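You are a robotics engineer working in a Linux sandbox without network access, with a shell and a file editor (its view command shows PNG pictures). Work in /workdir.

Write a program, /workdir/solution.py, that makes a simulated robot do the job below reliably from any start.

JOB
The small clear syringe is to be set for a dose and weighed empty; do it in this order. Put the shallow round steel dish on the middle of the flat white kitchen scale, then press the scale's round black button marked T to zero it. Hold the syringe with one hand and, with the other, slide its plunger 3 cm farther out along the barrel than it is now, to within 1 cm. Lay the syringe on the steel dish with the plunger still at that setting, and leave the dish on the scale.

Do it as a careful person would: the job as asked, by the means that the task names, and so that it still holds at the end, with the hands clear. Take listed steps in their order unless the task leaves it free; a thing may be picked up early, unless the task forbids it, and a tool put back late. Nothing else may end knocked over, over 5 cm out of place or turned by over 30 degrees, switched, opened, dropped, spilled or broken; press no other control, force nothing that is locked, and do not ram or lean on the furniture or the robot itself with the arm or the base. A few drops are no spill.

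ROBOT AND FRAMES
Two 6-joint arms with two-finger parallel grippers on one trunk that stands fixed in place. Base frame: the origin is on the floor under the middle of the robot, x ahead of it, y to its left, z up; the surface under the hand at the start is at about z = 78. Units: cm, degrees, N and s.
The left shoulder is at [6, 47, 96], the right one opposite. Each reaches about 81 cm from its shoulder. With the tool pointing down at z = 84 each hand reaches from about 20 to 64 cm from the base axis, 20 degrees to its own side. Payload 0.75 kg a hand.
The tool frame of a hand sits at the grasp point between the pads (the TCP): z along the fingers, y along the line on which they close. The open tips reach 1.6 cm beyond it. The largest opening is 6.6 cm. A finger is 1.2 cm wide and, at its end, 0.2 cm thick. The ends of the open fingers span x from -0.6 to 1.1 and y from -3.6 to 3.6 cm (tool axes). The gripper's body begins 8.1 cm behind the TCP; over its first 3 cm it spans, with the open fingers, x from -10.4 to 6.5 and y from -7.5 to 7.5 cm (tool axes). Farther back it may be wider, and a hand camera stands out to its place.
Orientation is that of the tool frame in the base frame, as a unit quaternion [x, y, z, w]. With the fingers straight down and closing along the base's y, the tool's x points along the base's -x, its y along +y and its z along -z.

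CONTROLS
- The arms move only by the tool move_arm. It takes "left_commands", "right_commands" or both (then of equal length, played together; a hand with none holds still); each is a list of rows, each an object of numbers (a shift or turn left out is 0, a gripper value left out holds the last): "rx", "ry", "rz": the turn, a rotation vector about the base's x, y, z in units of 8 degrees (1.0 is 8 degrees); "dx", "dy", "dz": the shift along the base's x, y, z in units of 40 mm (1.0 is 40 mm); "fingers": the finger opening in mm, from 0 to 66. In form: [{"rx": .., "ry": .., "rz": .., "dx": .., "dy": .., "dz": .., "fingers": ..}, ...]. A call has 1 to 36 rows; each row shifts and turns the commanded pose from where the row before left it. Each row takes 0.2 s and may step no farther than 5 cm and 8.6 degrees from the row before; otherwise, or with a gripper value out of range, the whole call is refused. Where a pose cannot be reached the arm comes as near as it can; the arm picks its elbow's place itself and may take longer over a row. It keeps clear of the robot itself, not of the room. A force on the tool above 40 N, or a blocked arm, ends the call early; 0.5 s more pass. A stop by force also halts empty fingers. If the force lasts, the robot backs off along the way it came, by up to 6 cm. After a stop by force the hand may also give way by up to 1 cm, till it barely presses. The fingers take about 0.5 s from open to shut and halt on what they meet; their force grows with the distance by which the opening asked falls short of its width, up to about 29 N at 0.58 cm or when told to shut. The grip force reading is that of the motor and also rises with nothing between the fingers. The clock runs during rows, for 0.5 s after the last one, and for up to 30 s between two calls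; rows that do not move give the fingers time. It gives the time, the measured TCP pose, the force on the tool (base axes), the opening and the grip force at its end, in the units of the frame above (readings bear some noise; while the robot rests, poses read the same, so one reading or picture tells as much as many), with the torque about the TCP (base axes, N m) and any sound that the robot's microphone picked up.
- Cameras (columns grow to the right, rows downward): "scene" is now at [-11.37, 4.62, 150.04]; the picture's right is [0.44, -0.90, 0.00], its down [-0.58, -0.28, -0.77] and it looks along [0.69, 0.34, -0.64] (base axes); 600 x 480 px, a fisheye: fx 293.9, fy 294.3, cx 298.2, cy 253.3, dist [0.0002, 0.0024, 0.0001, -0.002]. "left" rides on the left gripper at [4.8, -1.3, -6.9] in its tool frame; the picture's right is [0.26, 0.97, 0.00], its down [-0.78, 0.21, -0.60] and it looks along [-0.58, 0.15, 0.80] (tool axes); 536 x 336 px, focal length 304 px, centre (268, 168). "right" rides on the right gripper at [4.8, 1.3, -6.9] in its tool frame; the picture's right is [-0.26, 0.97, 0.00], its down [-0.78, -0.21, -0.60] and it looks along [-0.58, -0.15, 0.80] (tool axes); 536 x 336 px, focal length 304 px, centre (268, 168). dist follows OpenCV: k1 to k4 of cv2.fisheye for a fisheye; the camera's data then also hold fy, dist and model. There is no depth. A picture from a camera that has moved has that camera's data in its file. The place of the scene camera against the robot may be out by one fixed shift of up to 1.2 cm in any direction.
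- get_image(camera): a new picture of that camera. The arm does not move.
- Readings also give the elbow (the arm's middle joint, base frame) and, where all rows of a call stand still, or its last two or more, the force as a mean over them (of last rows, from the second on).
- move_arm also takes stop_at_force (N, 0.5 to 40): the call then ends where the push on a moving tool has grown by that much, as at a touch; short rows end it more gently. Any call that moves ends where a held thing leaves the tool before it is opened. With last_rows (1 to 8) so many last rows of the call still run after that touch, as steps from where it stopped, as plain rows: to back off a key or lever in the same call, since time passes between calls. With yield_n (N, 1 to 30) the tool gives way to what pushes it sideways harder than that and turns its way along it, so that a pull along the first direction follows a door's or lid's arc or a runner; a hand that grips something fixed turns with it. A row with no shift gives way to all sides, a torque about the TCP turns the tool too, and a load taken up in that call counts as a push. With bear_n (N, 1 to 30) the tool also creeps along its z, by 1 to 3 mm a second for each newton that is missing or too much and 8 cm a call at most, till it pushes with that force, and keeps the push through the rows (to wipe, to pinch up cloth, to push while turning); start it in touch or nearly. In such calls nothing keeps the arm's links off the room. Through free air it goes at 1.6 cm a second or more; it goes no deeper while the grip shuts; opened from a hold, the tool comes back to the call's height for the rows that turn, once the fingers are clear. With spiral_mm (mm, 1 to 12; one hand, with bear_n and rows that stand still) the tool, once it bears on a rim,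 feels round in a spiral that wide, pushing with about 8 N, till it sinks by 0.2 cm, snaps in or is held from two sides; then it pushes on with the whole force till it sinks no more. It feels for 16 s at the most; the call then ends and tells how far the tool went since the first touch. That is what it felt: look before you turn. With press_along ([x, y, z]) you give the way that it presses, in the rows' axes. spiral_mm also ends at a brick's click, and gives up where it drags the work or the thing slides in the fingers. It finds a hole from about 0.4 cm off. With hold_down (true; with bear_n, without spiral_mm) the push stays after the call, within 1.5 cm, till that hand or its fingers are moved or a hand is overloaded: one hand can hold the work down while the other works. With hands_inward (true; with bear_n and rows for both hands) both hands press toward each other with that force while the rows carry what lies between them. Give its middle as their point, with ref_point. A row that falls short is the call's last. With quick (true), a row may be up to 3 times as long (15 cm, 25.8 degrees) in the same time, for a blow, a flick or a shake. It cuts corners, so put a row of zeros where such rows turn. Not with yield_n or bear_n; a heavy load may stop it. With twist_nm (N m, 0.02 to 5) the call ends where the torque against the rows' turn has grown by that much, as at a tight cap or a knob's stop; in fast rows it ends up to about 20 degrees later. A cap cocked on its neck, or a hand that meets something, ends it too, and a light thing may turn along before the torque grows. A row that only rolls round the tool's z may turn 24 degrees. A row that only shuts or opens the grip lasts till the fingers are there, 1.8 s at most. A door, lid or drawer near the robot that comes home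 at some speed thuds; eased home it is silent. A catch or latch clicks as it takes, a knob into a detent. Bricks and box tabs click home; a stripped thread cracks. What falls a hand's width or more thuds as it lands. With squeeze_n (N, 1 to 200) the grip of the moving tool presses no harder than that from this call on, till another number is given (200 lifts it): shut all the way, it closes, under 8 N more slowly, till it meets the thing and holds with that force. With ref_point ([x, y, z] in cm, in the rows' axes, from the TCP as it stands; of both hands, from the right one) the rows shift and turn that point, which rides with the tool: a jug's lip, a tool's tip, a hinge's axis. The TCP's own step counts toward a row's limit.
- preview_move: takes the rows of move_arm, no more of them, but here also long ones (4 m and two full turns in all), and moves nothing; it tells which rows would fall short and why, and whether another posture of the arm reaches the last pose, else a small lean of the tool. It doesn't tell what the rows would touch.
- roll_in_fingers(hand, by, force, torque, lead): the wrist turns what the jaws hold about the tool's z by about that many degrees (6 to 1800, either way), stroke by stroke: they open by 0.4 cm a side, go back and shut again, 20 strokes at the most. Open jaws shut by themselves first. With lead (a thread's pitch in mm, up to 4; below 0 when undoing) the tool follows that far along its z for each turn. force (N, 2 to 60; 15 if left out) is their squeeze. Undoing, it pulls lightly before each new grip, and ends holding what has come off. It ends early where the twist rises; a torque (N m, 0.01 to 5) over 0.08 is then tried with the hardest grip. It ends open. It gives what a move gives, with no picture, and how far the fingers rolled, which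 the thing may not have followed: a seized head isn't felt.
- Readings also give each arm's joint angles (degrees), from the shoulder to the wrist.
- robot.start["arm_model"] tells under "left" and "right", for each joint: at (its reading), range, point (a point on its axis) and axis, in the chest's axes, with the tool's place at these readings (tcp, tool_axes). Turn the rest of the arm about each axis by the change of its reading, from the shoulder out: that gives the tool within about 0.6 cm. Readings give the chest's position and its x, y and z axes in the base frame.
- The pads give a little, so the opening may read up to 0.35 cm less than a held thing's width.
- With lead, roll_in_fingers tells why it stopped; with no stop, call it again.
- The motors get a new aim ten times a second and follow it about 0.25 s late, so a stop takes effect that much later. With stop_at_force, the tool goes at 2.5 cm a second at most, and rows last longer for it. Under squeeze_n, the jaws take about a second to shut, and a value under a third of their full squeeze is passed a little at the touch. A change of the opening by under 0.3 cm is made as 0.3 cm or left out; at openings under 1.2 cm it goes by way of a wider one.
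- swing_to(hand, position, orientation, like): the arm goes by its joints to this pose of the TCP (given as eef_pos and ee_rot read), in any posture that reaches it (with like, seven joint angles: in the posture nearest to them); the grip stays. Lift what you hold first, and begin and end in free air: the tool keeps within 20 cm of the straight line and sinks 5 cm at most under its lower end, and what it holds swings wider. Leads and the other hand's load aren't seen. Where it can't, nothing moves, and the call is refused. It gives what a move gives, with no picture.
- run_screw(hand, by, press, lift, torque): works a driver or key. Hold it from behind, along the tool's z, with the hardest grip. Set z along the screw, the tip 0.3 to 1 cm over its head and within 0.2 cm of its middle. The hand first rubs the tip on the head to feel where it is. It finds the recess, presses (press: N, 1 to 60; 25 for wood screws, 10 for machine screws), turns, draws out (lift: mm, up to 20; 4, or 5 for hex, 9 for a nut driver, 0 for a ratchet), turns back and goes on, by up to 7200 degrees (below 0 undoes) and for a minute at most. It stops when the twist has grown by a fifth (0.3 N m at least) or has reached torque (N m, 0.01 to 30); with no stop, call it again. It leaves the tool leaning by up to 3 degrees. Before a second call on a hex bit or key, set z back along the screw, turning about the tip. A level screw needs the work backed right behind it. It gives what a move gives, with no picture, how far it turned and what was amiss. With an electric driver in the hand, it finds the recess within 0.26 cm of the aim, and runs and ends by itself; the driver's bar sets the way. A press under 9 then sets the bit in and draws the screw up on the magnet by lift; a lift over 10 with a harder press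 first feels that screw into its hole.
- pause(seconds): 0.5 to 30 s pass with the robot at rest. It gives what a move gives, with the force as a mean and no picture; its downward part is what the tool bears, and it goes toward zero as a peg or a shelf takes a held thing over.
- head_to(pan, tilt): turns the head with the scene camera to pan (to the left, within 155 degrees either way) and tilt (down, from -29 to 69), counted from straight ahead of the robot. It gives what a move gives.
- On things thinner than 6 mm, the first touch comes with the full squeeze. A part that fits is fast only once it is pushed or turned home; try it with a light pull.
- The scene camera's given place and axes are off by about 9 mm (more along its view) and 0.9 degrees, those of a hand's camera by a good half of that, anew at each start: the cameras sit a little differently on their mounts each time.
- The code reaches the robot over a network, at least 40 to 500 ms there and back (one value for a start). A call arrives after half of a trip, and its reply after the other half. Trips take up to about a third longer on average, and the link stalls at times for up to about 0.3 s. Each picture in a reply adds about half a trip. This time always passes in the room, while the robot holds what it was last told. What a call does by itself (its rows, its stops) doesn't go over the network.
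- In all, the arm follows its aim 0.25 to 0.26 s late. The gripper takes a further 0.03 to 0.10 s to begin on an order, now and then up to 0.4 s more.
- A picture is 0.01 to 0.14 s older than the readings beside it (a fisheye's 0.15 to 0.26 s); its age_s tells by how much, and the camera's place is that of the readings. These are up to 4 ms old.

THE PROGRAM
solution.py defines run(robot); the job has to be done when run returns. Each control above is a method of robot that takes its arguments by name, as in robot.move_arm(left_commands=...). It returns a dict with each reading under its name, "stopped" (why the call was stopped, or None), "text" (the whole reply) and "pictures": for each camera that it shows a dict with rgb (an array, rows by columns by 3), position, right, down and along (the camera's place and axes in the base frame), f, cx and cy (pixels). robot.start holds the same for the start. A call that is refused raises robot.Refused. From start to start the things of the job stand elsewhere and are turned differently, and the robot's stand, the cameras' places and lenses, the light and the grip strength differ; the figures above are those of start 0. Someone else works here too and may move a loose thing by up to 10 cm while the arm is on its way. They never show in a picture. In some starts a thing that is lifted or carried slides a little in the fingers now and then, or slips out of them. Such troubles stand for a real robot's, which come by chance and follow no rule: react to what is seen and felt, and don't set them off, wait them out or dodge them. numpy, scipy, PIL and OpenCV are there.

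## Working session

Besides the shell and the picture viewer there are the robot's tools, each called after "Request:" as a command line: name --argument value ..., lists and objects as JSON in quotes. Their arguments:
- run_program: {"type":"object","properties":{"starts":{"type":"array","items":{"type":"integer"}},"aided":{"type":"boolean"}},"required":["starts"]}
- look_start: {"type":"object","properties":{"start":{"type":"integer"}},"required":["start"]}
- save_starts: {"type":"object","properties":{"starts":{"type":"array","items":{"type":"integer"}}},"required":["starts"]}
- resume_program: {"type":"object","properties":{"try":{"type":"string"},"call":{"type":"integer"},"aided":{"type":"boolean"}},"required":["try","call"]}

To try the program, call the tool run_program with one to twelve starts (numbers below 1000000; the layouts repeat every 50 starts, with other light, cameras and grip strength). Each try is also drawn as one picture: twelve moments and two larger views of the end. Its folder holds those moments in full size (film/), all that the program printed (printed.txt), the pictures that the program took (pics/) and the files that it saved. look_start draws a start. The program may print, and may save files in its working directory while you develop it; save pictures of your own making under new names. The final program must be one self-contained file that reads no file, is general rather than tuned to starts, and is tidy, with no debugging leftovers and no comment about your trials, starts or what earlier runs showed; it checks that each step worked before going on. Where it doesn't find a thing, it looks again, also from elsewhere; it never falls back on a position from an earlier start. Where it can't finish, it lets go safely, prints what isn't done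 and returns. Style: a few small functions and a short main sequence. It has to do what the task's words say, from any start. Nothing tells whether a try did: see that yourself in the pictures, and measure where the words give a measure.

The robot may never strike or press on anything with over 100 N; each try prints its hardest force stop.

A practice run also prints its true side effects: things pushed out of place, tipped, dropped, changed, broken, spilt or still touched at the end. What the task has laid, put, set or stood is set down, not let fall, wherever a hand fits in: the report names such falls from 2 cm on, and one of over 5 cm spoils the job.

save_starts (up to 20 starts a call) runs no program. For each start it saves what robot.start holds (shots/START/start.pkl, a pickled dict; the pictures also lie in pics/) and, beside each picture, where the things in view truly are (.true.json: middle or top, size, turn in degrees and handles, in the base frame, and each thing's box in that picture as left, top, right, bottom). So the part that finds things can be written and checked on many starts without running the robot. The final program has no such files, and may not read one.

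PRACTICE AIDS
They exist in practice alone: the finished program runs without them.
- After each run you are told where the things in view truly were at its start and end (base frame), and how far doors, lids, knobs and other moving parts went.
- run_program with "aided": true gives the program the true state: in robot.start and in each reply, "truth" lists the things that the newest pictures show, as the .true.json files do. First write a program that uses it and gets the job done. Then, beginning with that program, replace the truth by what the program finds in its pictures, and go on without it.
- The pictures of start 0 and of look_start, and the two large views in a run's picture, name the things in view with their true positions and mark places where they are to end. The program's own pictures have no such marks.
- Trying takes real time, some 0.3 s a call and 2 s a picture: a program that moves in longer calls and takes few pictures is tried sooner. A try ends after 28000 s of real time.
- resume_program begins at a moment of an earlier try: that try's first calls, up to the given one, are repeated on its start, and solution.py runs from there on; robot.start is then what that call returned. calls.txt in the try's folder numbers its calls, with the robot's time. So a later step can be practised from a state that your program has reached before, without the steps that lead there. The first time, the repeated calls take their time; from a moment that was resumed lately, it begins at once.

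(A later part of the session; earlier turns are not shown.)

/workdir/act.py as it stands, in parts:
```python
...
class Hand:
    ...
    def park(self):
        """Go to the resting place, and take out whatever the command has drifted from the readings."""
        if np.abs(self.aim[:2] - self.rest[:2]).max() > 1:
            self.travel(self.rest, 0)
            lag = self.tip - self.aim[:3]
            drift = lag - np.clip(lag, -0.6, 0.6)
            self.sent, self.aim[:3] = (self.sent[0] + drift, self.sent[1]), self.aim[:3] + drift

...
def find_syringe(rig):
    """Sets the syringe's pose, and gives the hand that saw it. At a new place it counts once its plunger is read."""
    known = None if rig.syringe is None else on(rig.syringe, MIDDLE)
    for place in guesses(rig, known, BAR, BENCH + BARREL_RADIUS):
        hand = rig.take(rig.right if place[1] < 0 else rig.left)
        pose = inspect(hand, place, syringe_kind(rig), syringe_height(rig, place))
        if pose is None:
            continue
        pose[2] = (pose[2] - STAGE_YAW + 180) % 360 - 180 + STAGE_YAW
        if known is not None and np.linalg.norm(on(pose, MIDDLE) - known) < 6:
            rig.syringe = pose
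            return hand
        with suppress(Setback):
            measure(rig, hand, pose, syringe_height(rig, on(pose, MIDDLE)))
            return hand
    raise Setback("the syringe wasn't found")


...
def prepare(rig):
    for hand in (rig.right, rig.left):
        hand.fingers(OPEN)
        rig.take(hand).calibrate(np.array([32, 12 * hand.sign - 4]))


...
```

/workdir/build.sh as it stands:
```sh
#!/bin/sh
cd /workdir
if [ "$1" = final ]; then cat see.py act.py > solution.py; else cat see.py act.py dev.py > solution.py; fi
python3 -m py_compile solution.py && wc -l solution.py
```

View /workdir/runs/027_start181/film.png

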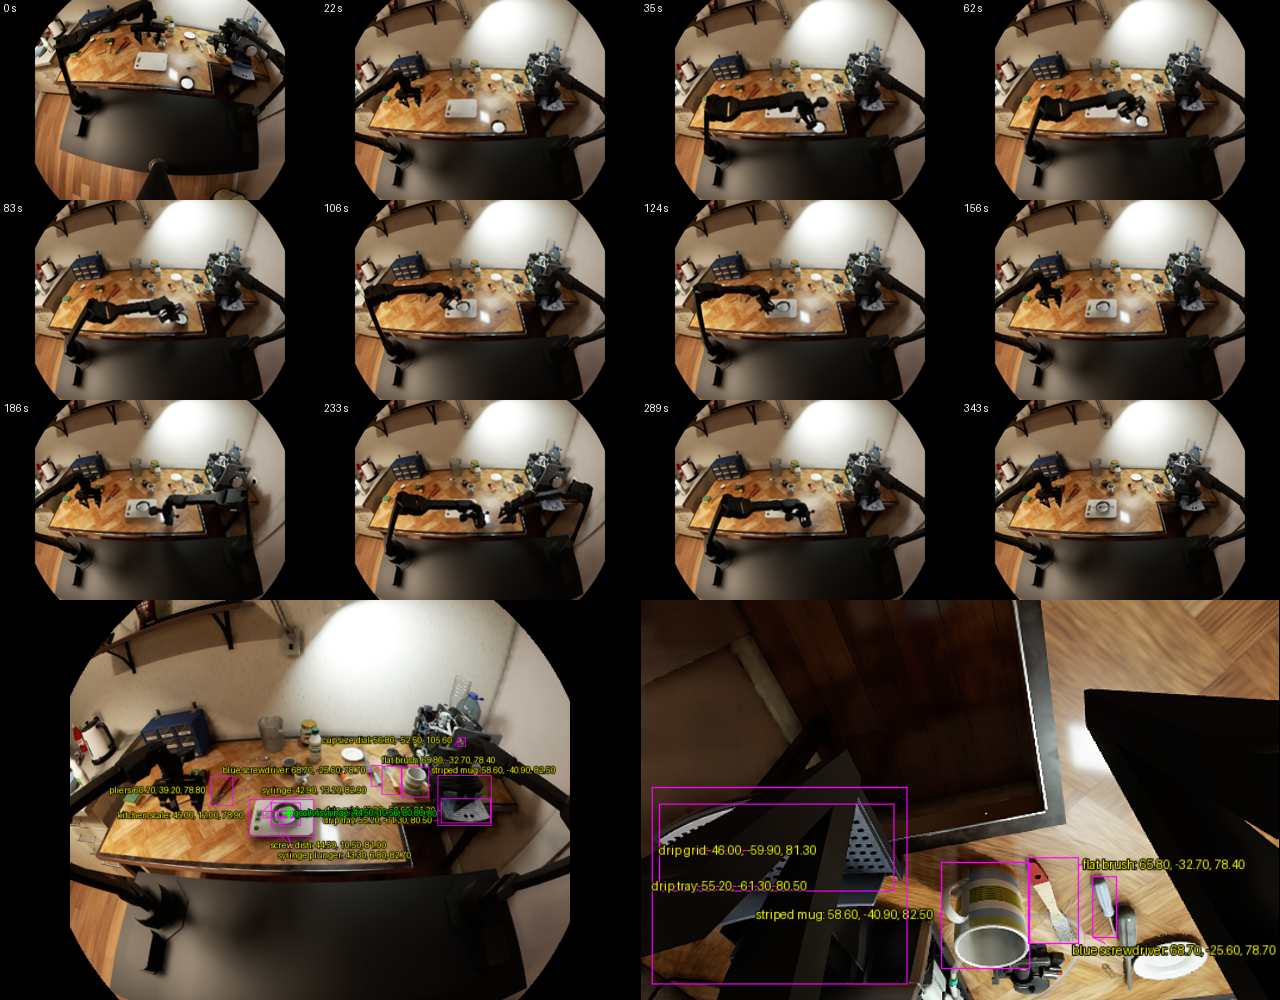

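```bash
cd /workdir && cat sdrop.py && cat dev.py && ./build.sh && (echo "FR=(0.55,1.0)"; cat sdrop.py) >> solution.py && python3 -m py_compile solution.py
```

```text
# ---- development only: drop the syringe on its way to the dish again and again
_carry = Hand.carry
_F = [None]
def _carry2(s, place, yaw, lean, level):
    if sys._getframe(1).f_code.co_name != 'lay_syringe' or _F[0] is None: return _carry(s, place, yaw, lean, level)
    f, _F[0] = _F[0], None
    mid = s.aim + f * (np.r_[place[:2], 0, yaw, lean] - s.aim)
    _carry(s, mid[:2], mid[3], mid[4:], level)
    s.fingers(s.opening + 1.2); s.fingers(0, SQUEEZE)
    raise Setback('test drop')
Hand.carry = _carry2
_weigh = weigh_syringe
def weigh_syringe(rig):
    rng = np.random.default_rng(int(abs(rig.robot.start['left_eef_pos'][0]) * 100))
    for k in range(4):
        f = _F[0] = rng.uniform(*FR)
        for _ in range(5):
            try: set_dose(rig); lay_syringe(rig)
            except Setback as e:
                recover(rig)
                if 'test' in str(e): break
                print('prep', e)
        rig.take(rig.left).view(np.r_[rig.syringe[:2], BENCH + 2], gap=20); T = _ST['truth']; c0 = _ST['calls']
        a = f"drop {k} call {c0} f {f:.2f} syr {T['syringe']['centre']} {T['syringe']['yaw']} pl {T['syringe plunger']['centre']} dish {T['screw dish']['centre']}"
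        ok = attempt(rig, _weigh)
        print(a, 'ok', ok, 'calls', _ST['calls'] - c0, 'now', T['syringe']['centre'], round(np.linalg.norm(np.subtract(T['syringe']['centre'], T['syringe plunger']['centre'])) - 2.4, 2))
        if not ok: break


# ======================= development hooks (not part of the final program)
import pickle, time, traceback, sys
np.set_printoptions(precision=2, suppress=True, linewidth=200)
_LOG = open("log.txt", "w")
_ST = dict(calls=0, pics=0, t=0.0, depth=0, truth={}, PICS=[])
def _p(*a):
    print(f"[{_ST['calls']:3d} {_ST['t']:6.1f}]" + "  " * _ST['depth'], *a, file=_LOG, flush=True)
class _Proxy:
    def __init__(s, r): s._r = r; s.start = r.start; s.Refused = r.Refused
    def __getattr__(s, n):
        f = getattr(s._r, n)
        def g(**k):
            o = f(**k); _ST['calls'] += 1
            _ST['t'] = o.get('time_s', _ST['t'])
            if n == 'get_image':
                _ST['pics'] += 1
                for t in o.get('truth') or []: _ST['truth'][t['name']] = t
            txt = o.get('text', '')
            extra = [l for l in txt.split('\n') if not l.startswith(('left_', 'right_', 'time_s', 'chest', 'head pan'))]
            if n == 'move_arm' and (o.get('stopped') or any(w in txt for w in ('sound', 'short', 'reach'))): _p('   TEXT', extra)
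            return o
        return g
def _fmt(x):
    if isinstance(x, Hand): return x.side
    if isinstance(x, Kind): return x.signs.__name__
    if isinstance(x, (Rig, dict)) or callable(x): return getattr(x, '__name__', '.')
    if isinstance(x, np.ndarray) and x.ndim > 1: return "."
    if isinstance(x, float): return f"{x:.2f}"
    if isinstance(x, (list, tuple)): return '(' + ', '.join(map(_fmt, x)) + ')'
    return str(x)
def _trace(f, after=None):
    def g(*a, **k):
        _p(f.__name__, *map(_fmt, a), *[f'{n}={_fmt(v)}' for n, v in k.items()]); _ST['depth'] += 1
        try:
            r = f(*a, **k)
            if r is not None: _p('->', _fmt(r))
            if after: after(*a)
            return r
        except Setback as e:
            _p('SETBACK', e); raise
        finally: _ST['depth'] -= 1
    g.__name__ = f.__name__
    return g
def _tr(*names):
    def after(*a):
        for n in names:
            t = _ST['truth'].get(n)
            if t: _p('   truth', n, t.get('centre'), t.get('yaw'))
    return after
_play = Hand.play
def _play2(s, rows, **k):
    try: _play(s, rows, **k)
    finally:
        err = (s.read[1] * s.sent[1].inv()).as_rotvec(degrees=True)
        _p(f". {s.side[0]} n={len(rows)} aim", s.aim, 'tip', s.tip, 'd', s.tip - s.aim[:3], 'rot', err.round(1), 'F', s.reply[s.side + '_contact_force'], 'w', s.opening, s.reply[s.side + '_grasp_force'])
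Hand.play = _play2
_matches = matches
_FOUND = []
def matches(picture, kind, z, *a, **k):
    t = time.time(); r = _matches(picture, kind, z, *a, **k)
    _FOUND.extend((p, f, s, z) for p, f, s in r)
    if a[1] == 28:
        _p('matches', kind.signs.__name__, f'z={z:.2f}', [(p.round(2).tolist(), round(float(f), 2), round(float(s), 2)) for p, f, s in r[:4]], f'{time.time() - t:.1f}s')
        _ST['PICS'].append(dict(call=_ST['calls'], pic=picture, signs=kind.signs.__name__, z=z, args=a, found=sorted(r, key=lambda m: -m[1] * m[2]), truth=dict(_ST['truth'])))
    return r
_locate = locate
def locate(picture, kind, z, *a, **k):
    _FOUND.clear(); t = time.time(); r = _locate(picture, kind, z, *a, **k)
    F = sorted(_FOUND, key=lambda m: -m[1] * np.sqrt(m[2])); F = F[:1] + [m for m in F[1:] if np.hypot(*(m[0] - F[0][0])[:2]) > 2][:1]
    _p('locate', kind.signs.__name__, f'z={z:.2f} r={a[1]}', 'NONE' if r is None else '', [(p.round(2).tolist(), round(float(f), 2), round(float(s), 2), round(zz - z, 1)) for p, f, s, zz in F], f'{time.time() - t:.1f}s')
    _ST['PICS'].append(dict(call=_ST['calls'], pic=picture, signs=kind.signs.__name__, z=z, args=a, found=[m[:3] for m in F], result=r, truth=dict(_ST['truth'])))
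    return r
_rz = reads_zero
def reads_zero(picture, scale):
    r = _rz(picture, scale); _ST['PICS'].append(dict(call=_ST['calls'], pic=picture, signs='zero', scale=scale, found=r)); return r
for _n in 'grip touch let_go carry view'.split(): setattr(Hand, _n, _trace(getattr(Hand, _n)))
Hand.calibrate = _trace(Hand.calibrate, lambda s, *a: _p('shift', s.shift, 'skew', s.skew.as_rotvec(degrees=True)))
_A = dict(find_scale=_tr('kitchen scale'), find_dish=_tr('screw dish'), find_syringe=_tr('syringe', 'syringe plunger'), measure=_tr('syringe', 'syringe plunger'),
          confirm=_tr('screw dish', 'syringe', 'syringe plunger', 'kitchen scale tare button'))
for _n in ('find_scale find_dish find_syringe confirm bare_spot prepare move_dish place_dish shows_zero tare grip_syringe move_syringe stage_syringe measure '
           'slide_plunger set_dose lay_syringe lies_on_dish recover camera_shift plunger_setting').split():
    if _n in globals(): globals()[_n] = _trace(globals()[_n], _A.get(_n))
_hs = hand_skew
def hand_skew(p):
    r = _hs(p); _p('hand_skew', r[0].as_rotvec(degrees=True), r[1]); _ST['PICS'].append(dict(call=_ST['calls'], signs='skew', pics=p, found=r)); return r
_run = run
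def run(robot):
    try: _run(_Proxy(robot))
    except Exception: traceback.print_exc(file=sys.stdout)
    print('calls', _ST['calls'], 'pics', _ST['pics'], 'time', _ST['t'])
    pickle.dump(_ST['PICS'], open('pics.pkl', 'wb'))
1041 solution.py
```

Request:
run_program --starts '[116,123]' --aided true

```text
start 116: the program ran to its end; ended at 1365 s after 1056 calls; force stops 0; side effects: none; picture: runs/028_start116/film.png
truly, at the start (base frame, cm): screw dish middle [30.1, -1.2, 79.2], turned -170.0 degrees; kitchen scale pan top [40.0, 15.2, 79.8], turned 180.0 degrees; kitchen scale tare button middle [34.5, 25.6, 79.9], slid to -0.0 (shut 0.0, open 0.2); syringe middle [45.2, -11.6, 78.8], turned -95.0 degrees; syringe plunger middle [44.9, -15.0, 78.9], slid to 1.0 (shut 0.0, open 5.4); kitchen scale middle [40.0, 17.0, 78.9], turned 180.0 degrees; espresso cup middle [58.0, 10.0, 80.8], turned -160.0 degrees; casing screw middle [55.7, 33.7, 78.2], turned -20.0 degrees; striped mug middle [53.6, -35.9, 82.5], turned -149.0 degrees; casing screw middle [58.6, 31.9, 78.2], turned -125.0 degrees; blue screwdriver middle [63.7, -20.6, 78.7], turned -172.0 degrees; espresso cup middle [66.0, 15.0, 80.8], turned -90.0 degrees; torch switch middle [61.3, -6.5, 81.6], slid to -0.0 (shut 0.0, open 0.6); flat brush middle [60.8, -27.7, 78.4], turned -170.0 degrees; pocket torch middle [62.2, -6.1, 79.7], turned 20.0 degrees; casing screw middle [62.1, 34.2, 78.2], turned -80.0 degrees
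truly, at the end (base frame, cm): screw dish middle [39.8, 16.1, 81.0], turned -170.0 degrees; kitchen scale pan top [40.0, 15.2, 79.8], turned 180.0 degrees; kitchen scale tare button middle [34.5, 25.6, 79.9], slid to -0.0 (shut 0.0, open 0.2); syringe middle [39.8, 17.6, 82.9], turned -84.0 degrees; syringe plunger middle [40.5, 11.3, 82.6], slid to 3.94 (shut 0.0, open 5.4); cup size dial middle [51.8, -47.5, 105.6], turned to 0.0 degrees (shut 0.0, open 120.0); kitchen scale middle [40.0, 17.0, 78.9], turned 180.0 degrees; drip grid middle [41.0, -54.9, 81.3], turned 180.0 degrees; striped mug middle [53.6, -35.9, 82.5], turned -149.0 degrees; casing screw middle [55.7, 33.7, 78.2], turned -20.0 degrees; drip tray middle [50.2, -56.2, 80.5], slid to 11.5 (shut 0.0, open 23.0); pliers middle [55.2, 44.2, 78.8], turned 158.0 degrees; casing screw middle [58.6, 31.9, 78.2], turned -125.0 degrees; grounds box middle [54.0, -57.4, 83.3], turned 180.0 degrees; casing screw middle [62.1, 34.2, 78.2], turned -80.0 degrees; hex key middle [50.5, 61.5, 78.2], turned -65.0 degrees
truly, parts that move: kitchen scale tare button slides from 0 (shut) to 2 (open) mm: -0 at the start, -0 to 2 on the way, -0 at the end; syringe plunger slides from 0 (shut) to 54 (open) mm: 10 at the start, 10 to 39.6 on the way, 39.4 at the end; torch switch slides from 0 (shut) to 6 (open) mm: -0 at the start, -0 to -0 on the way, -0 at the end; drip tray slides from 0 (shut) to 230 (open) mm: 115 at the start, 115 to 115 on the way, 115 at the end; aroma dial turns from 0 (shut) to 120 (open) degrees: 0 at the start, 0 to 0 on the way, 0 at the end; cup size dial turns from 0 (shut) to 120 (open) degrees: 0 at the start, 0 to 0 on the way, 0 at the end
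drop 0 call 231 f 0.78 syr [41.8, 0.2, 78.8] -46.0 pl [46.2, -4.4, 78.9] dish [40.0, 15.7, 81.0] ok True calls 156 now [39.7, 17.6, 82.9] 3.91
drop 1 call 473 f 0.62 syr [31.9, 15.8, 80.6] -78.0 pl [33.2, 9.6, 80.7] dish [39.7, 16.0, 81.0] ok True calls 112 now [39.2, 17.4, 82.9] 3.91
drop 2 call 672 f 0.93 syr [38.7, 15.5, 82.2] -95.0 pl [38.1, 9.4, 83.6] dish [38.9, 16.5, 81.0] ok True calls 132 now [38.2, 18.5, 82.9] 3.91
drop 3 call 924 f 0.93 syr [39.3, 15.9, 82.6] -89.0 pl [39.4, 9.6, 83.1] dish [40.3, 15.7, 81.0] ok True calls 131 now [39.8, 17.6, 82.9] 3.95
Done.
calls 1056 pics 168 time 1365.2

start 123: the program ran to its end; ended at 1209 s after 949 calls; force stops 0; side effects: none; picture: runs/028_start123/film.png
truly, at the start (base frame, cm): screw dish middle [24.4, -13.5, 79.2], turned 21.0 degrees; kitchen scale pan top [40.0, 10.2, 79.8], turned 180.0 degrees; kitchen scale tare button middle [34.5, 20.6, 79.9], slid to -0.0 (shut 0.0, open 0.2); syringe middle [41.6, -22.0, 78.8], turned 163.0 degrees; syringe plunger middle [38.4, -21.0, 78.9], slid to 1.0 (shut 0.0, open 5.4); kitchen scale middle [40.0, 12.0, 78.9], turned 180.0 degrees; cup size dial middle [51.8, -52.5, 105.6], turned to 0.0 degrees (shut 0.0, open 120.0); striped mug middle [53.6, -40.9, 82.5], turned -149.0 degrees; espresso cup middle [58.0, 5.0, 80.8], turned -160.0 degrees; blue screwdriver middle [63.7, -25.6, 78.7], turned -172.0 degrees; flat brush middle [60.8, -32.7, 78.4], turned -170.0 degrees; drip grid middle [41.0, -59.9, 81.3], turned 180.0 degrees; espresso cup middle [66.0, 10.0, 80.8], turned -90.0 degrees; casing screw middle [58.6, 26.9, 78.2], turned -125.0 degrees; pocket torch middle [62.2, -11.1, 79.7], turned 20.0 degrees; drip tray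 middle [50.2, -61.2, 80.5], slid to 11.5 (shut 0.0, open 23.0)
truly, at the end (base frame, cm): screw dish middle [39.2, 10.8, 81.0], turned 44.0 degrees; kitchen scale pan top [40.0, 10.2, 79.8], turned 180.0 degrees; kitchen scale tare button middle [34.5, 20.6, 79.9], slid to -0.0 (shut 0.0, open 0.2); syringe middle [39.2, 11.9, 82.8], turned -88.0 degrees; syringe plunger middle [39.4, 5.6, 82.6], slid to 3.89 (shut 0.0, open 5.4); striped mug middle [53.6, -40.9, 82.5], turned -149.0 degrees; kitchen scale middle [40.0, 12.0, 78.9], turned 180.0 degrees; coffee spout middle [49.2, -60.6, 92.6], slid to 0.0 (shut 0.0, open 1.2); drip grid middle [41.0, -59.9, 81.3], turned 180.0 degrees; pliers middle [55.2, 39.2, 78.8], turned 158.0 degrees; hex key middle [50.5, 56.5, 78.2], turned -65.0 degrees; drip tray middle [50.2, -61.2, 80.5], slid to 11.5 (shut 0.0, open 23.0); flat brush middle [60.8, -32.7, 78.4], turned -170.0 degrees; blue screwdriver middle [63.7, -25.6, 78.7], turned -172.0 degrees; flat screwdriver middle [58.0, 49.5, 79.5], turned -163.0 degrees; grounds box middle [54.0, -62.4, 83.3], turned 180.0 degrees
truly, parts that move: kitchen scale tare button slides from 0 (shut) to 2 (open) mm: -0 at the start, -0 to 2 on the way, -0 at the end; syringe plunger slides from 0 (shut) to 54 (open) mm: 10 at the start, 10 to 38.9 on the way, 38.9 at the end; cup size dial turns from 0 (shut) to 120 (open) degrees: 0 at the start, 0 to 0 on the way, 0 at the end; drip tray slides from 0 (shut) to 230 (open) mm: 115 at the start, 115 to 115 on the way, 115 at the end; torch switch slides from 0 (shut) to 6 (open) mm: -0 at the start, -0 to -0 on the way, -0 at the end; coffee spout slides from 0 (shut) to 12 (open) mm: 0 at the start, 0 to 0 on the way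, 0 at the end
Setback: a thing is no longer where it was seen
drop 0 call 249 f 0.99 syr [40.1, 11.9, 82.8] -91.0 pl [39.9, 5.7, 82.6] dish [40.0, 10.9, 81.0] ok True calls 12 now [40.1, 11.9, 82.8] 3.81
drop 1 call 348 f 0.57 syr [24.4, 13.9, 78.8] -79.0 pl [25.6, 7.8, 78.9] dish [39.5, 10.9, 81.0] ok True calls 129 now [39.2, 12.3, 82.8] 3.91
drop 2 call 564 f 0.58 syr [22.0, 6.9, 78.8] -48.0 pl [26.2, 2.2, 78.9] dish [38.5, 11.3, 81.0] ok True calls 137 now [36.9, 13.7, 82.9] 3.9
drop 3 call 829 f 0.63 syr [28.3, 12.6, 78.8] -100.0 pl [27.2, 6.4, 78.9] dish [39.5, 10.6, 81.0] ok True calls 119 now [39.2, 11.9, 82.8] 3.91
Done.
calls 949 pics 164 time 1209.4
```

```bash
cd /workdir && cp act.py act_v7.py && cp see.py see_v7.py && python3 - <<'E'
s=open('act.py').read()
old="""    with suppress(Setback):
        rig.right.park()
        rig.left.park()
    print("Not done"""
new="""    for hand in (rig.right, rig.left):
        with suppress(Setback):
            hand.park()
    print("Not done"""
assert old in s
open('act.py','w').write(s.replace(old,new))
E
./build.sh final && awk 'length>120' solution.py | wc -l && grep -n -i -E "truth|pickle|open\(|trial|debug|start [0-9]|earlier run|TODO|print\(" solution.py; python3 -m pyflakes solution.py 2>&1 | head; python3 - <<'E'
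import ast,re
src=open('/workdir/solution.py').read()
t=ast.parse(src)
names=[]
for n in ast.walk(t):
    if isinstance(n,(ast.FunctionDef,ast.ClassDef)): names.append(n.name)
for n in t.body:
    if isinstance(n,ast.Assign):
        for x in ast.walk(n.targets[0]):
            if isinstance(x,ast.Name): names.append(x.id)
print([n for n in names if len(re.findall(r'\b'+n+r'\b',src))<2])
print(sorted([(n.end_lineno-n.lineno+1,n.name) for n in ast.walk(t) if isinstance(n,ast.FunctionDef)])[-6:])
E
```

```text
948 solution.py
0
934:            print("Setback:", setback)
948:    print("Not done: " + "; ".join(name for _, name in steps) if steps else "Done.")
python3.13: No module named pyflakes
['run']
[(18, 'hand_skew'), (19, 'matches'), (19, 'slide_plunger'), (20, 'move_syringe'), (21, 'camera_shift'), (21, 'syringe_signs')]
```

Request:
run_program --starts '[202,207,213,219,226,238]' --aided false

```text
start 202: the program ran to its end; ended at 400 s after 258 calls; force stops 0; side effects: none; picture: runs/029_start202/film.png
truly, at the start (base frame, cm): screw dish middle [31.3, -4.0, 79.2], turned 180.0 degrees; kitchen scale pan top [45.0, 15.2, 79.8], turned 180.0 degrees; kitchen scale tare button middle [39.5, 25.6, 79.9], slid to -0.0 (shut 0.0, open 0.2); syringe middle [41.2, -15.5, 78.8], turned 110.0 degrees; syringe plunger middle [40.1, -12.3, 78.9], slid to 1.0 (shut 0.0, open 5.4); kitchen scale middle [45.0, 17.0, 78.9], turned 180.0 degrees; espresso cup middle [63.0, 10.0, 80.8], turned -160.0 degrees; striped mug middle [58.6, -35.9, 82.5], turned -149.0 degrees; torch switch middle [66.3, -6.5, 81.6], slid to -0.0 (shut 0.0, open 0.6); blue screwdriver middle [68.7, -20.6, 78.7], turned -172.0 degrees; casing screw middle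 [60.7, 33.7, 78.2], turned -20.0 degrees; pocket torch middle [67.2, -6.1, 79.7], turned 20.0 degrees; casing screw middle [63.6, 31.9, 78.2], turned -125.0 degrees; flat brush middle [65.8, -27.7, 78.4], turned -170.0 degrees
truly, at the end (base frame, cm): screw dish middle [44.9, 15.7, 81.0], turned -155.0 degrees; kitchen scale pan top [45.0, 15.2, 79.8], turned 180.0 degrees; kitchen scale tare button middle [39.5, 25.6, 79.9], slid to -0.0 (shut 0.0, open 0.2); syringe middle [44.5, 17.4, 82.9], turned -88.0 degrees; syringe plunger middle [44.8, 11.1, 82.6], slid to 3.84 (shut 0.0, open 5.4); cup size dial middle [56.8, -47.5, 105.6], turned to 0.0 degrees (shut 0.0, open 120.0); drip grid middle [46.0, -54.9, 81.3], turned 180.0 degrees; kitchen scale middle [45.0, 17.0, 78.9], turned 180.0 degrees; coffee spout middle [54.2, -55.6, 92.6], slid to 0.0 (shut 0.0, open 1.2); striped mug middle [58.6, -35.9, 82.5], turned -149.0 degrees; casing screw middle [60.7, 33.7, 78.2], turned -20.0 degrees; drip tray middle [55.2, -56.3, 80.5], slid to 11.5 (shut 0.0, open 23.0); pliers middle [60.2, 44.2, 78.8], turned 158.0 degrees; casing screw middle [63.6, 31.9, 78.2], turned -125.0 degrees; grounds box middle [59.0, -57.4, 83.3], turned 180.0 degrees; hex key middle [55.5, 61.5, 78.2], turned -65.0 degrees
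truly, parts that move: kitchen scale tare button slides from 0 (shut) to 2 (open) mm: -0 at the start, -0 to 2 on the way, -0 at the end; syringe plunger slides from 0 (shut) to 54 (open) mm: 10 at the start, 9.8 to 38.4 on the way, 38.4 at the end; torch switch slides from 0 (shut) to 6 (open) mm: -0 at the start, -0 to -0 on the way, -0 at the end; drip tray slides from 0 (shut) to 230 (open) mm: 115 at the start, 115 to 115 on the way, 115 at the end; aroma dial turns from 0 (shut) to 120 (open) degrees: 0 at the start, 0 to 0 on the way, 0 at the end; cup size dial turns from 0 (shut) to 120 (open) degrees: 0 at the start, 0 to 0 on the way, 0 at the end; coffee spout slides from 0 (shut) to 12 (open) mm: 0 at the start, 0 to 0 on the way, 0 at the end
Done.

start 207: the program ran to its end; ended at 372 s after 253 calls; force stops 0; side effects: none; picture: runs/029_start207/film.png
truly, at the start (base frame, cm): screw dish middle [25.5, -11.3, 79.2], turned -91.0 degrees; kitchen scale pan top [40.0, 10.2, 79.8], turned 180.0 degrees; kitchen scale tare button middle [34.5, 20.6, 79.9], slid to -0.0 (shut 0.0, open 0.2); syringe middle [38.9, -12.6, 78.8], turned -115.0 degrees; syringe plunger middle [37.4, -15.7, 78.9], slid to 1.0 (shut 0.0, open 5.4); cup size dial middle [51.8, -52.5, 105.6], turned to 0.0 degrees (shut 0.0, open 120.0); kitchen scale middle [40.0, 12.0, 78.9], turned 180.0 degrees; striped mug middle [53.6, -40.9, 82.5], turned -149.0 degrees; power key middle [51.6, -57.8, 105.3], slid to -0.0 (shut 0.0, open 0.2); blue screwdriver middle [63.7, -25.6, 78.7], turned -172.0 degrees; coffee key middle [51.5, -60.6, 105.3], slid to -0.0 (shut 0.0, open 0.2); flat brush middle [60.8, -32.7, 78.4], turned -170.0 degrees; torch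 switch middle [61.3, -11.5, 81.6], slid to -0.0 (shut 0.0, open 0.6); coffee spout middle [49.2, -60.6, 92.6], slid to 0.0 (shut 0.0, open 1.2); pocket torch middle [62.2, -11.1, 79.7], turned 20.0 degrees; rinse key middle [51.6, -63.4, 105.3], slid to -0.0 (shut 0.0, open 0.2)
truly, at the end (base frame, cm): screw dish middle [39.1, 10.5, 81.0], turned -63.0 degrees; kitchen scale pan top [40.0, 10.2, 79.8], turned 180.0 degrees; kitchen scale tare button middle [34.5, 20.6, 79.9], slid to -0.0 (shut 0.0, open 0.2); syringe middle [38.7, 12.3, 82.9], turned -85.0 degrees; syringe plunger middle [39.3, 5.6, 82.6], slid to 4.26 (shut 0.0, open 5.4); striped mug middle [53.6, -40.9, 82.5], turned -149.0 degrees; coffee spout middle [49.2, -60.6, 92.6], slid to 0.0 (shut 0.0, open 1.2); kitchen scale middle [40.0, 12.0, 78.9], turned 180.0 degrees; drip grid middle [41.0, -59.9, 81.3], turned 180.0 degrees; casing screw middle [55.7, 28.7, 78.2], turned -20.0 degrees; pliers middle [55.2, 39.2, 78.8], turned 158.0 degrees; hex key middle [50.5, 56.5, 78.2], turned -65.0 degrees; casing screw middle [58.6, 26.9, 78.2], turned -125.0 degrees; drip tray middle [50.2, -61.2, 80.5], slid to 11.5 (shut 0.0, open 23.0); flat brush middle [60.8, -32.7, 78.4], turned -170.0 degrees; blue screwdriver middle [63.7, -25.6, 78.7], turned -172.0 degrees
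truly, parts that move: kitchen scale tare button slides from 0 (shut) to 2 (open) mm: -0 at the start, -0 to 2 on the way, -0 at the end; syringe plunger slides from 0 (shut) to 54 (open) mm: 10 at the start, 10 to 42.6 on the way, 42.6 at the end; cup size dial turns from 0 (shut) to 120 (open) degrees: 0 at the start, 0 to 0 on the way, 0 at the end; power key slides from 0 (shut) to 2 (open) mm: -0 at the start, -0 to -0 on the way, -0 at the end; coffee key slides from 0 (shut) to 2 (open) mm: -0 at the start, -0 to -0 on the way, -0 at the end; torch switch slides from 0 (shut) to 6 (open) mm: -0 at the start, -0 to -0 on the way, -0 at the end; coffee spout slides from 0 (shut) to 12 (open) mm: 0 at the start, 0 to 0 on the way, 0 at the end; rinse key slides from 0 (shut) to 2 (open) mm: -0 at the start, -0 to -0 on the way, -0 at the end
Done.

start 213: the program ran to its end; ended at 397 s after 267 calls; force stops 0; side effects: none; picture: runs/029_start213/film.png
truly, at the start (base frame, cm): screw dish middle [39.6, -10.9, 79.2], turned 83.0 degrees; kitchen scale pan top [50.0, 10.2, 79.8], turned 180.0 degrees; kitchen scale tare button middle [44.5, 20.6, 79.9], slid to -0.0 (shut 0.0, open 0.2); syringe middle [52.9, -16.6, 78.8], turned 128.0 degrees; syringe plunger middle [50.9, -13.9, 78.9], slid to 1.0 (shut 0.0, open 5.4); kitchen scale middle [50.0, 12.0, 78.9], turned 180.0 degrees
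truly, at the end (base frame, cm): screw dish middle [49.7, 10.9, 81.0], turned 103.0 degrees; kitchen scale pan top [50.0, 10.2, 79.8], turned 180.0 degrees; kitchen scale tare button middle [44.5, 20.6, 79.9], slid to -0.0 (shut 0.0, open 0.2); syringe middle [48.7, 13.0, 82.9], turned -90.0 degrees; syringe plunger middle [48.7, 6.6, 82.7], slid to 3.96 (shut 0.0, open 5.4); kitchen scale middle [50.0, 12.0, 78.9], turned 180.0 degrees; cup size dial middle [61.8, -52.5, 105.6], turned to 0.0 degrees (shut 0.0, open 120.0); drip grid middle [51.0, -59.9, 81.3], turned 180.0 degrees; striped mug middle [63.6, -40.9, 82.5], turned -149.0 degrees; pliers middle [65.2, 39.2, 78.8], turned 158.0 degrees
truly, parts that move: kitchen scale tare button slides from 0 (shut) to 2 (open) mm: -0 at the start, -0 to 2 on the way, -0 at the end; syringe plunger slides from 0 (shut) to 54 (open) mm: 10 at the start, 9.8 to 39.6 on the way, 39.6 at the end; torch switch slides from 0 (shut) to 6 (open) mm: -0 at the start, -0 to -0 on the way, -0 at the end; cup size dial turns from 0 (shut) to 120 (open) degrees: 0 at the start, 0 to 0 on the way, 0 at the end
Done.

start 219: the program ran to its end; ended at 399 s after 309 calls; force stops 0; side effects: none; picture: runs/029_start219/film.png
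truly, at the start (base frame, cm): screw dish middle [28.7, -3.8, 79.2], turned -177.0 degrees; kitchen scale pan top [45.0, 15.2, 79.8], turned 180.0 degrees; kitchen scale tare button middle [39.5, 25.6, 79.9], slid to -0.0 (shut 0.0, open 0.2); syringe middle [48.4, -8.4, 78.8], turned 177.0 degrees; syringe plunger middle [45.0, -8.2, 78.9], slid to 1.0 (shut 0.0, open 5.4); kitchen scale middle [45.0, 17.0, 78.9], turned 180.0 degrees; espresso cup middle [63.0, 10.0, 80.8], turned -160.0 degrees; striped mug middle [58.6, -35.9, 82.5], turned -149.0 degrees; torch switch middle [66.3, -6.5, 81.6], slid to -0.0 (shut 0.0, open 0.6); blue screwdriver middle [68.7, -20.6, 78.7], turned -172.0 degrees; pocket torch middle [67.2, -6.1, 79.7], turned 20.0 degrees
truly, at the end (base frame, cm): screw dish middle [44.5, 15.3, 81.0], turned -153.0 degrees; kitchen scale pan top [45.0, 15.2, 79.8], turned 180.0 degrees; kitchen scale tare button middle [39.5, 25.6, 79.9], slid to -0.0 (shut 0.0, open 0.2); syringe middle [44.2, 17.0, 82.9], turned -88.0 degrees; syringe plunger middle [44.4, 10.7, 82.6], slid to 3.91 (shut 0.0, open 5.4); cup size dial middle [56.8, -47.5, 105.6], turned to 0.0 degrees (shut 0.0, open 120.0); kitchen scale middle [45.0, 17.0, 78.9], turned 180.0 degrees; drip grid middle [46.0, -54.9, 81.3], turned 180.0 degrees; coffee spout middle [54.2, -55.6, 92.6], slid to 0.0 (shut 0.0, open 1.2); striped mug middle [58.6, -35.9, 82.5], turned -149.0 degrees; casing screw middle [60.7, 33.7, 78.2], turned -20.0 degrees; drip tray middle [55.2, -56.3, 80.5], slid to 11.5 (shut 0.0, open 23.0); pliers middle [60.2, 44.2, 78.8], turned 158.0 degrees; casing screw middle [63.6, 31.9, 78.2], turned -125.0 degrees; grounds box middle [59.0, -57.4, 83.3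], turned 180.0 degrees; hex key middle [55.5, 61.5, 78.2], turned -65.0 degrees
truly, parts that move: kitchen scale tare button slides from 0 (shut) to 2 (open) mm: -0 at the start, -0 to 2 on the way, -0 at the end; syringe plunger slides from 0 (shut) to 54 (open) mm: 10 at the start, 9.8 to 39.1 on the way, 39.1 at the end; torch switch slides from 0 (shut) to 6 (open) mm: -0 at the start, -0 to -0 on the way, -0 at the end; drip tray slides from 0 (shut) to 230 (open) mm: 115 at the start, 115 to 115 on the way, 115 at the end; aroma dial turns from 0 (shut) to 120 (open) degrees: 0 at the start, 0 to 0 on the way, 0 at the end; cup size dial turns from 0 (shut) to 120 (open) degrees: 0 at the start, 0 to 0 on the way, 0 at the end; coffee spout slides from 0 (shut) to 12 (open) mm: 0 at the start, 0 to 0 on the way, 0 at the end
Setback: a thing is no longer where it was seen
Done.

start 226: the program ran to its end; ended at 322 s after 252 calls; force stops 0; side effects: none; picture: runs/029_start226/film.png
truly, at the start (base frame, cm): screw dish middle [24.4, -7.5, 79.2], turned 14.0 degrees; kitchen scale pan top [40.0, 10.2, 79.8], turned 180.0 degrees; kitchen scale tare button middle [34.5, 20.6, 79.9], slid to -0.0 (shut 0.0, open 0.2); syringe middle [37.9, -12.7, 78.8], turned 62.0 degrees; syringe plunger middle [39.5, -9.7, 78.9], slid to 1.0 (shut 0.0, open 5.4); kitchen scale middle [40.0, 12.0, 78.9], turned 180.0 degrees; torch switch middle [61.3, -11.5, 81.6], slid to -0.0 (shut 0.0, open 0.6); pocket torch middle [62.2, -11.1, 79.7], turned 20.0 degrees; espresso cup middle [58.0, 5.0, 80.8], turned -160.0 degrees; blue screwdriver middle [63.7, -25.6, 78.7], turned -172.0 degrees; striped mug middle [53.6, -40.9, 82.5], turned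 -149.0 degrees; flat brush middle [60.8, -32.7, 78.4], turned -170.0 degrees; lid middle [75.0, 0.0, 93.3], turned -100.0 degrees
truly, at the end (base frame, cm): screw dish middle [40.0, 11.0, 81.0], turned 43.0 degrees; kitchen scale pan top [40.0, 10.2, 79.8], turned 180.0 degrees; kitchen scale tare button middle [34.5, 20.6, 79.9], slid to -0.0 (shut 0.0, open 0.2); syringe middle [40.1, 12.7, 82.9], turned -86.0 degrees; syringe plunger middle [40.5, 6.4, 82.6], slid to 3.9 (shut 0.0, open 5.4); striped mug middle [53.6, -40.9, 82.5], turned -149.0 degrees; kitchen scale middle [40.0, 12.0, 78.9], turned 180.0 degrees; coffee spout middle [49.2, -60.6, 92.6], slid to 0.0 (shut 0.0, open 1.2); drip grid middle [41.0, -59.9, 81.3], turned 180.0 degrees; casing screw middle [55.7, 28.7, 78.2], turned -20.0 degrees; pliers middle [55.2, 39.2, 78.8], turned 158.0 degrees; hex key middle [50.5, 56.5, 78.2], turned -65.0 degrees; casing screw middle [58.6, 26.9, 78.2], turned -125.0 degrees; drip tray middle [50.2, -61.2, 80.5], slid to 11.5 (shut 0.0, open 23.0); flat brush middle [60.8, -32.7, 78.4], turned -170.0 degrees; flat screwdriver middle [58.0, 49.5, 79.5], turned -163.0 degrees
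truly, parts that move: kitchen scale tare button slides from 0 (shut) to 2 (open) mm: -0 at the start, -0 to 2 on the way, -0 at the end; syringe plunger slides from 0 (shut) to 54 (open) mm: 10 at the start, 5.9 to 39.1 on the way, 39 at the end; torch switch slides from 0 (shut) to 6 (open) mm: -0 at the start, -0 to -0 on the way, -0 at the end; drip tray slides from 0 (shut) to 230 (open) mm: 115 at the start, 115 to 115 on the way, 115 at the end; coffee spout slides from 0 (shut) to 12 (open) mm: 0 at the start, 0 to 0 on the way, 0 at the end
Done.

start 238: the program ran to its end; ended at 378 s after 264 calls; force stops 0; side effects: none; picture: runs/029_start238/film.png
truly, at the start (base frame, cm): screw dish middle [28.9, -5.5, 79.2], turned -20.0 degrees; kitchen scale pan top [45.0, 15.2, 79.8], turned 180.0 degrees; kitchen scale tare button middle [39.5, 25.6, 79.9], slid to -0.0 (shut 0.0, open 0.2); syringe middle [43.7, -19.0, 78.8], turned 148.0 degrees; syringe plunger middle [40.8, -17.2, 78.9], slid to 1.0 (shut 0.0, open 5.4); kitchen scale middle [45.0, 17.0, 78.9], turned 180.0 degrees; espresso cup middle [63.0, 10.0, 80.8], turned -160.0 degrees; torch switch middle [66.3, -6.4, 81.6], slid to -0.0 (shut 0.0, open 0.6); striped mug middle [58.6, -35.9, 82.5], turned -149.0 degrees; casing screw middle [60.7, 33.7, 78.2], turned -20.0 degrees; espresso cup middle [71.0, 15.0, 80.8], turned -90.0 degrees; pocket torch middle [67.2, -6.1, 79.7], turned 20.0 degrees; casing screw middle [63.6, 31.9, 78.2], turned -125.0 degrees; blue screwdriver middle [68.8, -20.6, 78.7], turned -172.0 degrees
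truly, at the end (base frame, cm): screw dish middle [44.5, 15.3, 81.0], turned 4.0 degrees; kitchen scale pan top [45.0, 15.2, 79.8], turned -180.0 degrees; kitchen scale tare button middle [39.5, 25.6, 79.9], slid to -0.0 (shut 0.0, open 0.2); syringe middle [44.5, 17.1, 82.9], turned -91.0 degrees; syringe plunger middle [44.5, 10.8, 82.7], slid to 3.94 (shut 0.0, open 5.4); cup size dial middle [56.8, -47.4, 105.6], turned to 0.0 degrees (shut 0.0, open 120.0); kitchen scale middle [45.0, 17.0, 78.9], turned -180.0 degrees; drip grid middle [46.0, -54.9, 81.3], turned -180.0 degrees; coffee spout middle [54.2, -55.6, 92.6], slid to 0.0 (shut 0.0, open 1.2); striped mug middle [58.6, -35.9, 82.5], turned -149.0 degrees; casing screw middle [60.7, 33.7, 78.2], turned -20.0 degrees; drip tray middle [55.3, -56.2, 80.5], slid to 11.5 (shut 0.0, open 23.0); pliers middle [60.2, 44.2, 78.8], turned 158.0 degrees; casing screw middle [63.6, 31.9, 78.2], turned -125.0 degrees; grounds box middle [59.0, -57.4, 83.3], turned -180.0 degrees; casing screw middle [67.1, 34.3, 78.2], turned -80.0 degrees
truly, parts that move: kitchen scale tare button slides from 0 (shut) to 2 (open) mm: -0 at the start, -0 to 2 on the way, -0 at the end; syringe plunger slides from 0 (shut) to 54 (open) mm: 10 at the start, 8.7 to 39.4 on the way, 39.4 at the end; torch switch slides from 0 (shut) to 6 (open) mm: -0 at the start, -0 to -0 on the way, -0 at the end; coffee spout slides from 0 (shut) to 12 (open) mm: 0 at the start, 0 to 0 on the way, 0 at the end; drip tray slides from 0 (shut) to 230 (open) mm: 115 at the start, 115 to 115 on the way, 115 at the end; cup size dial turns from 0 (shut) to 120 (open) degrees: 0 at the start, 0 to 0 on the way, 0 at the end
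Done.
```

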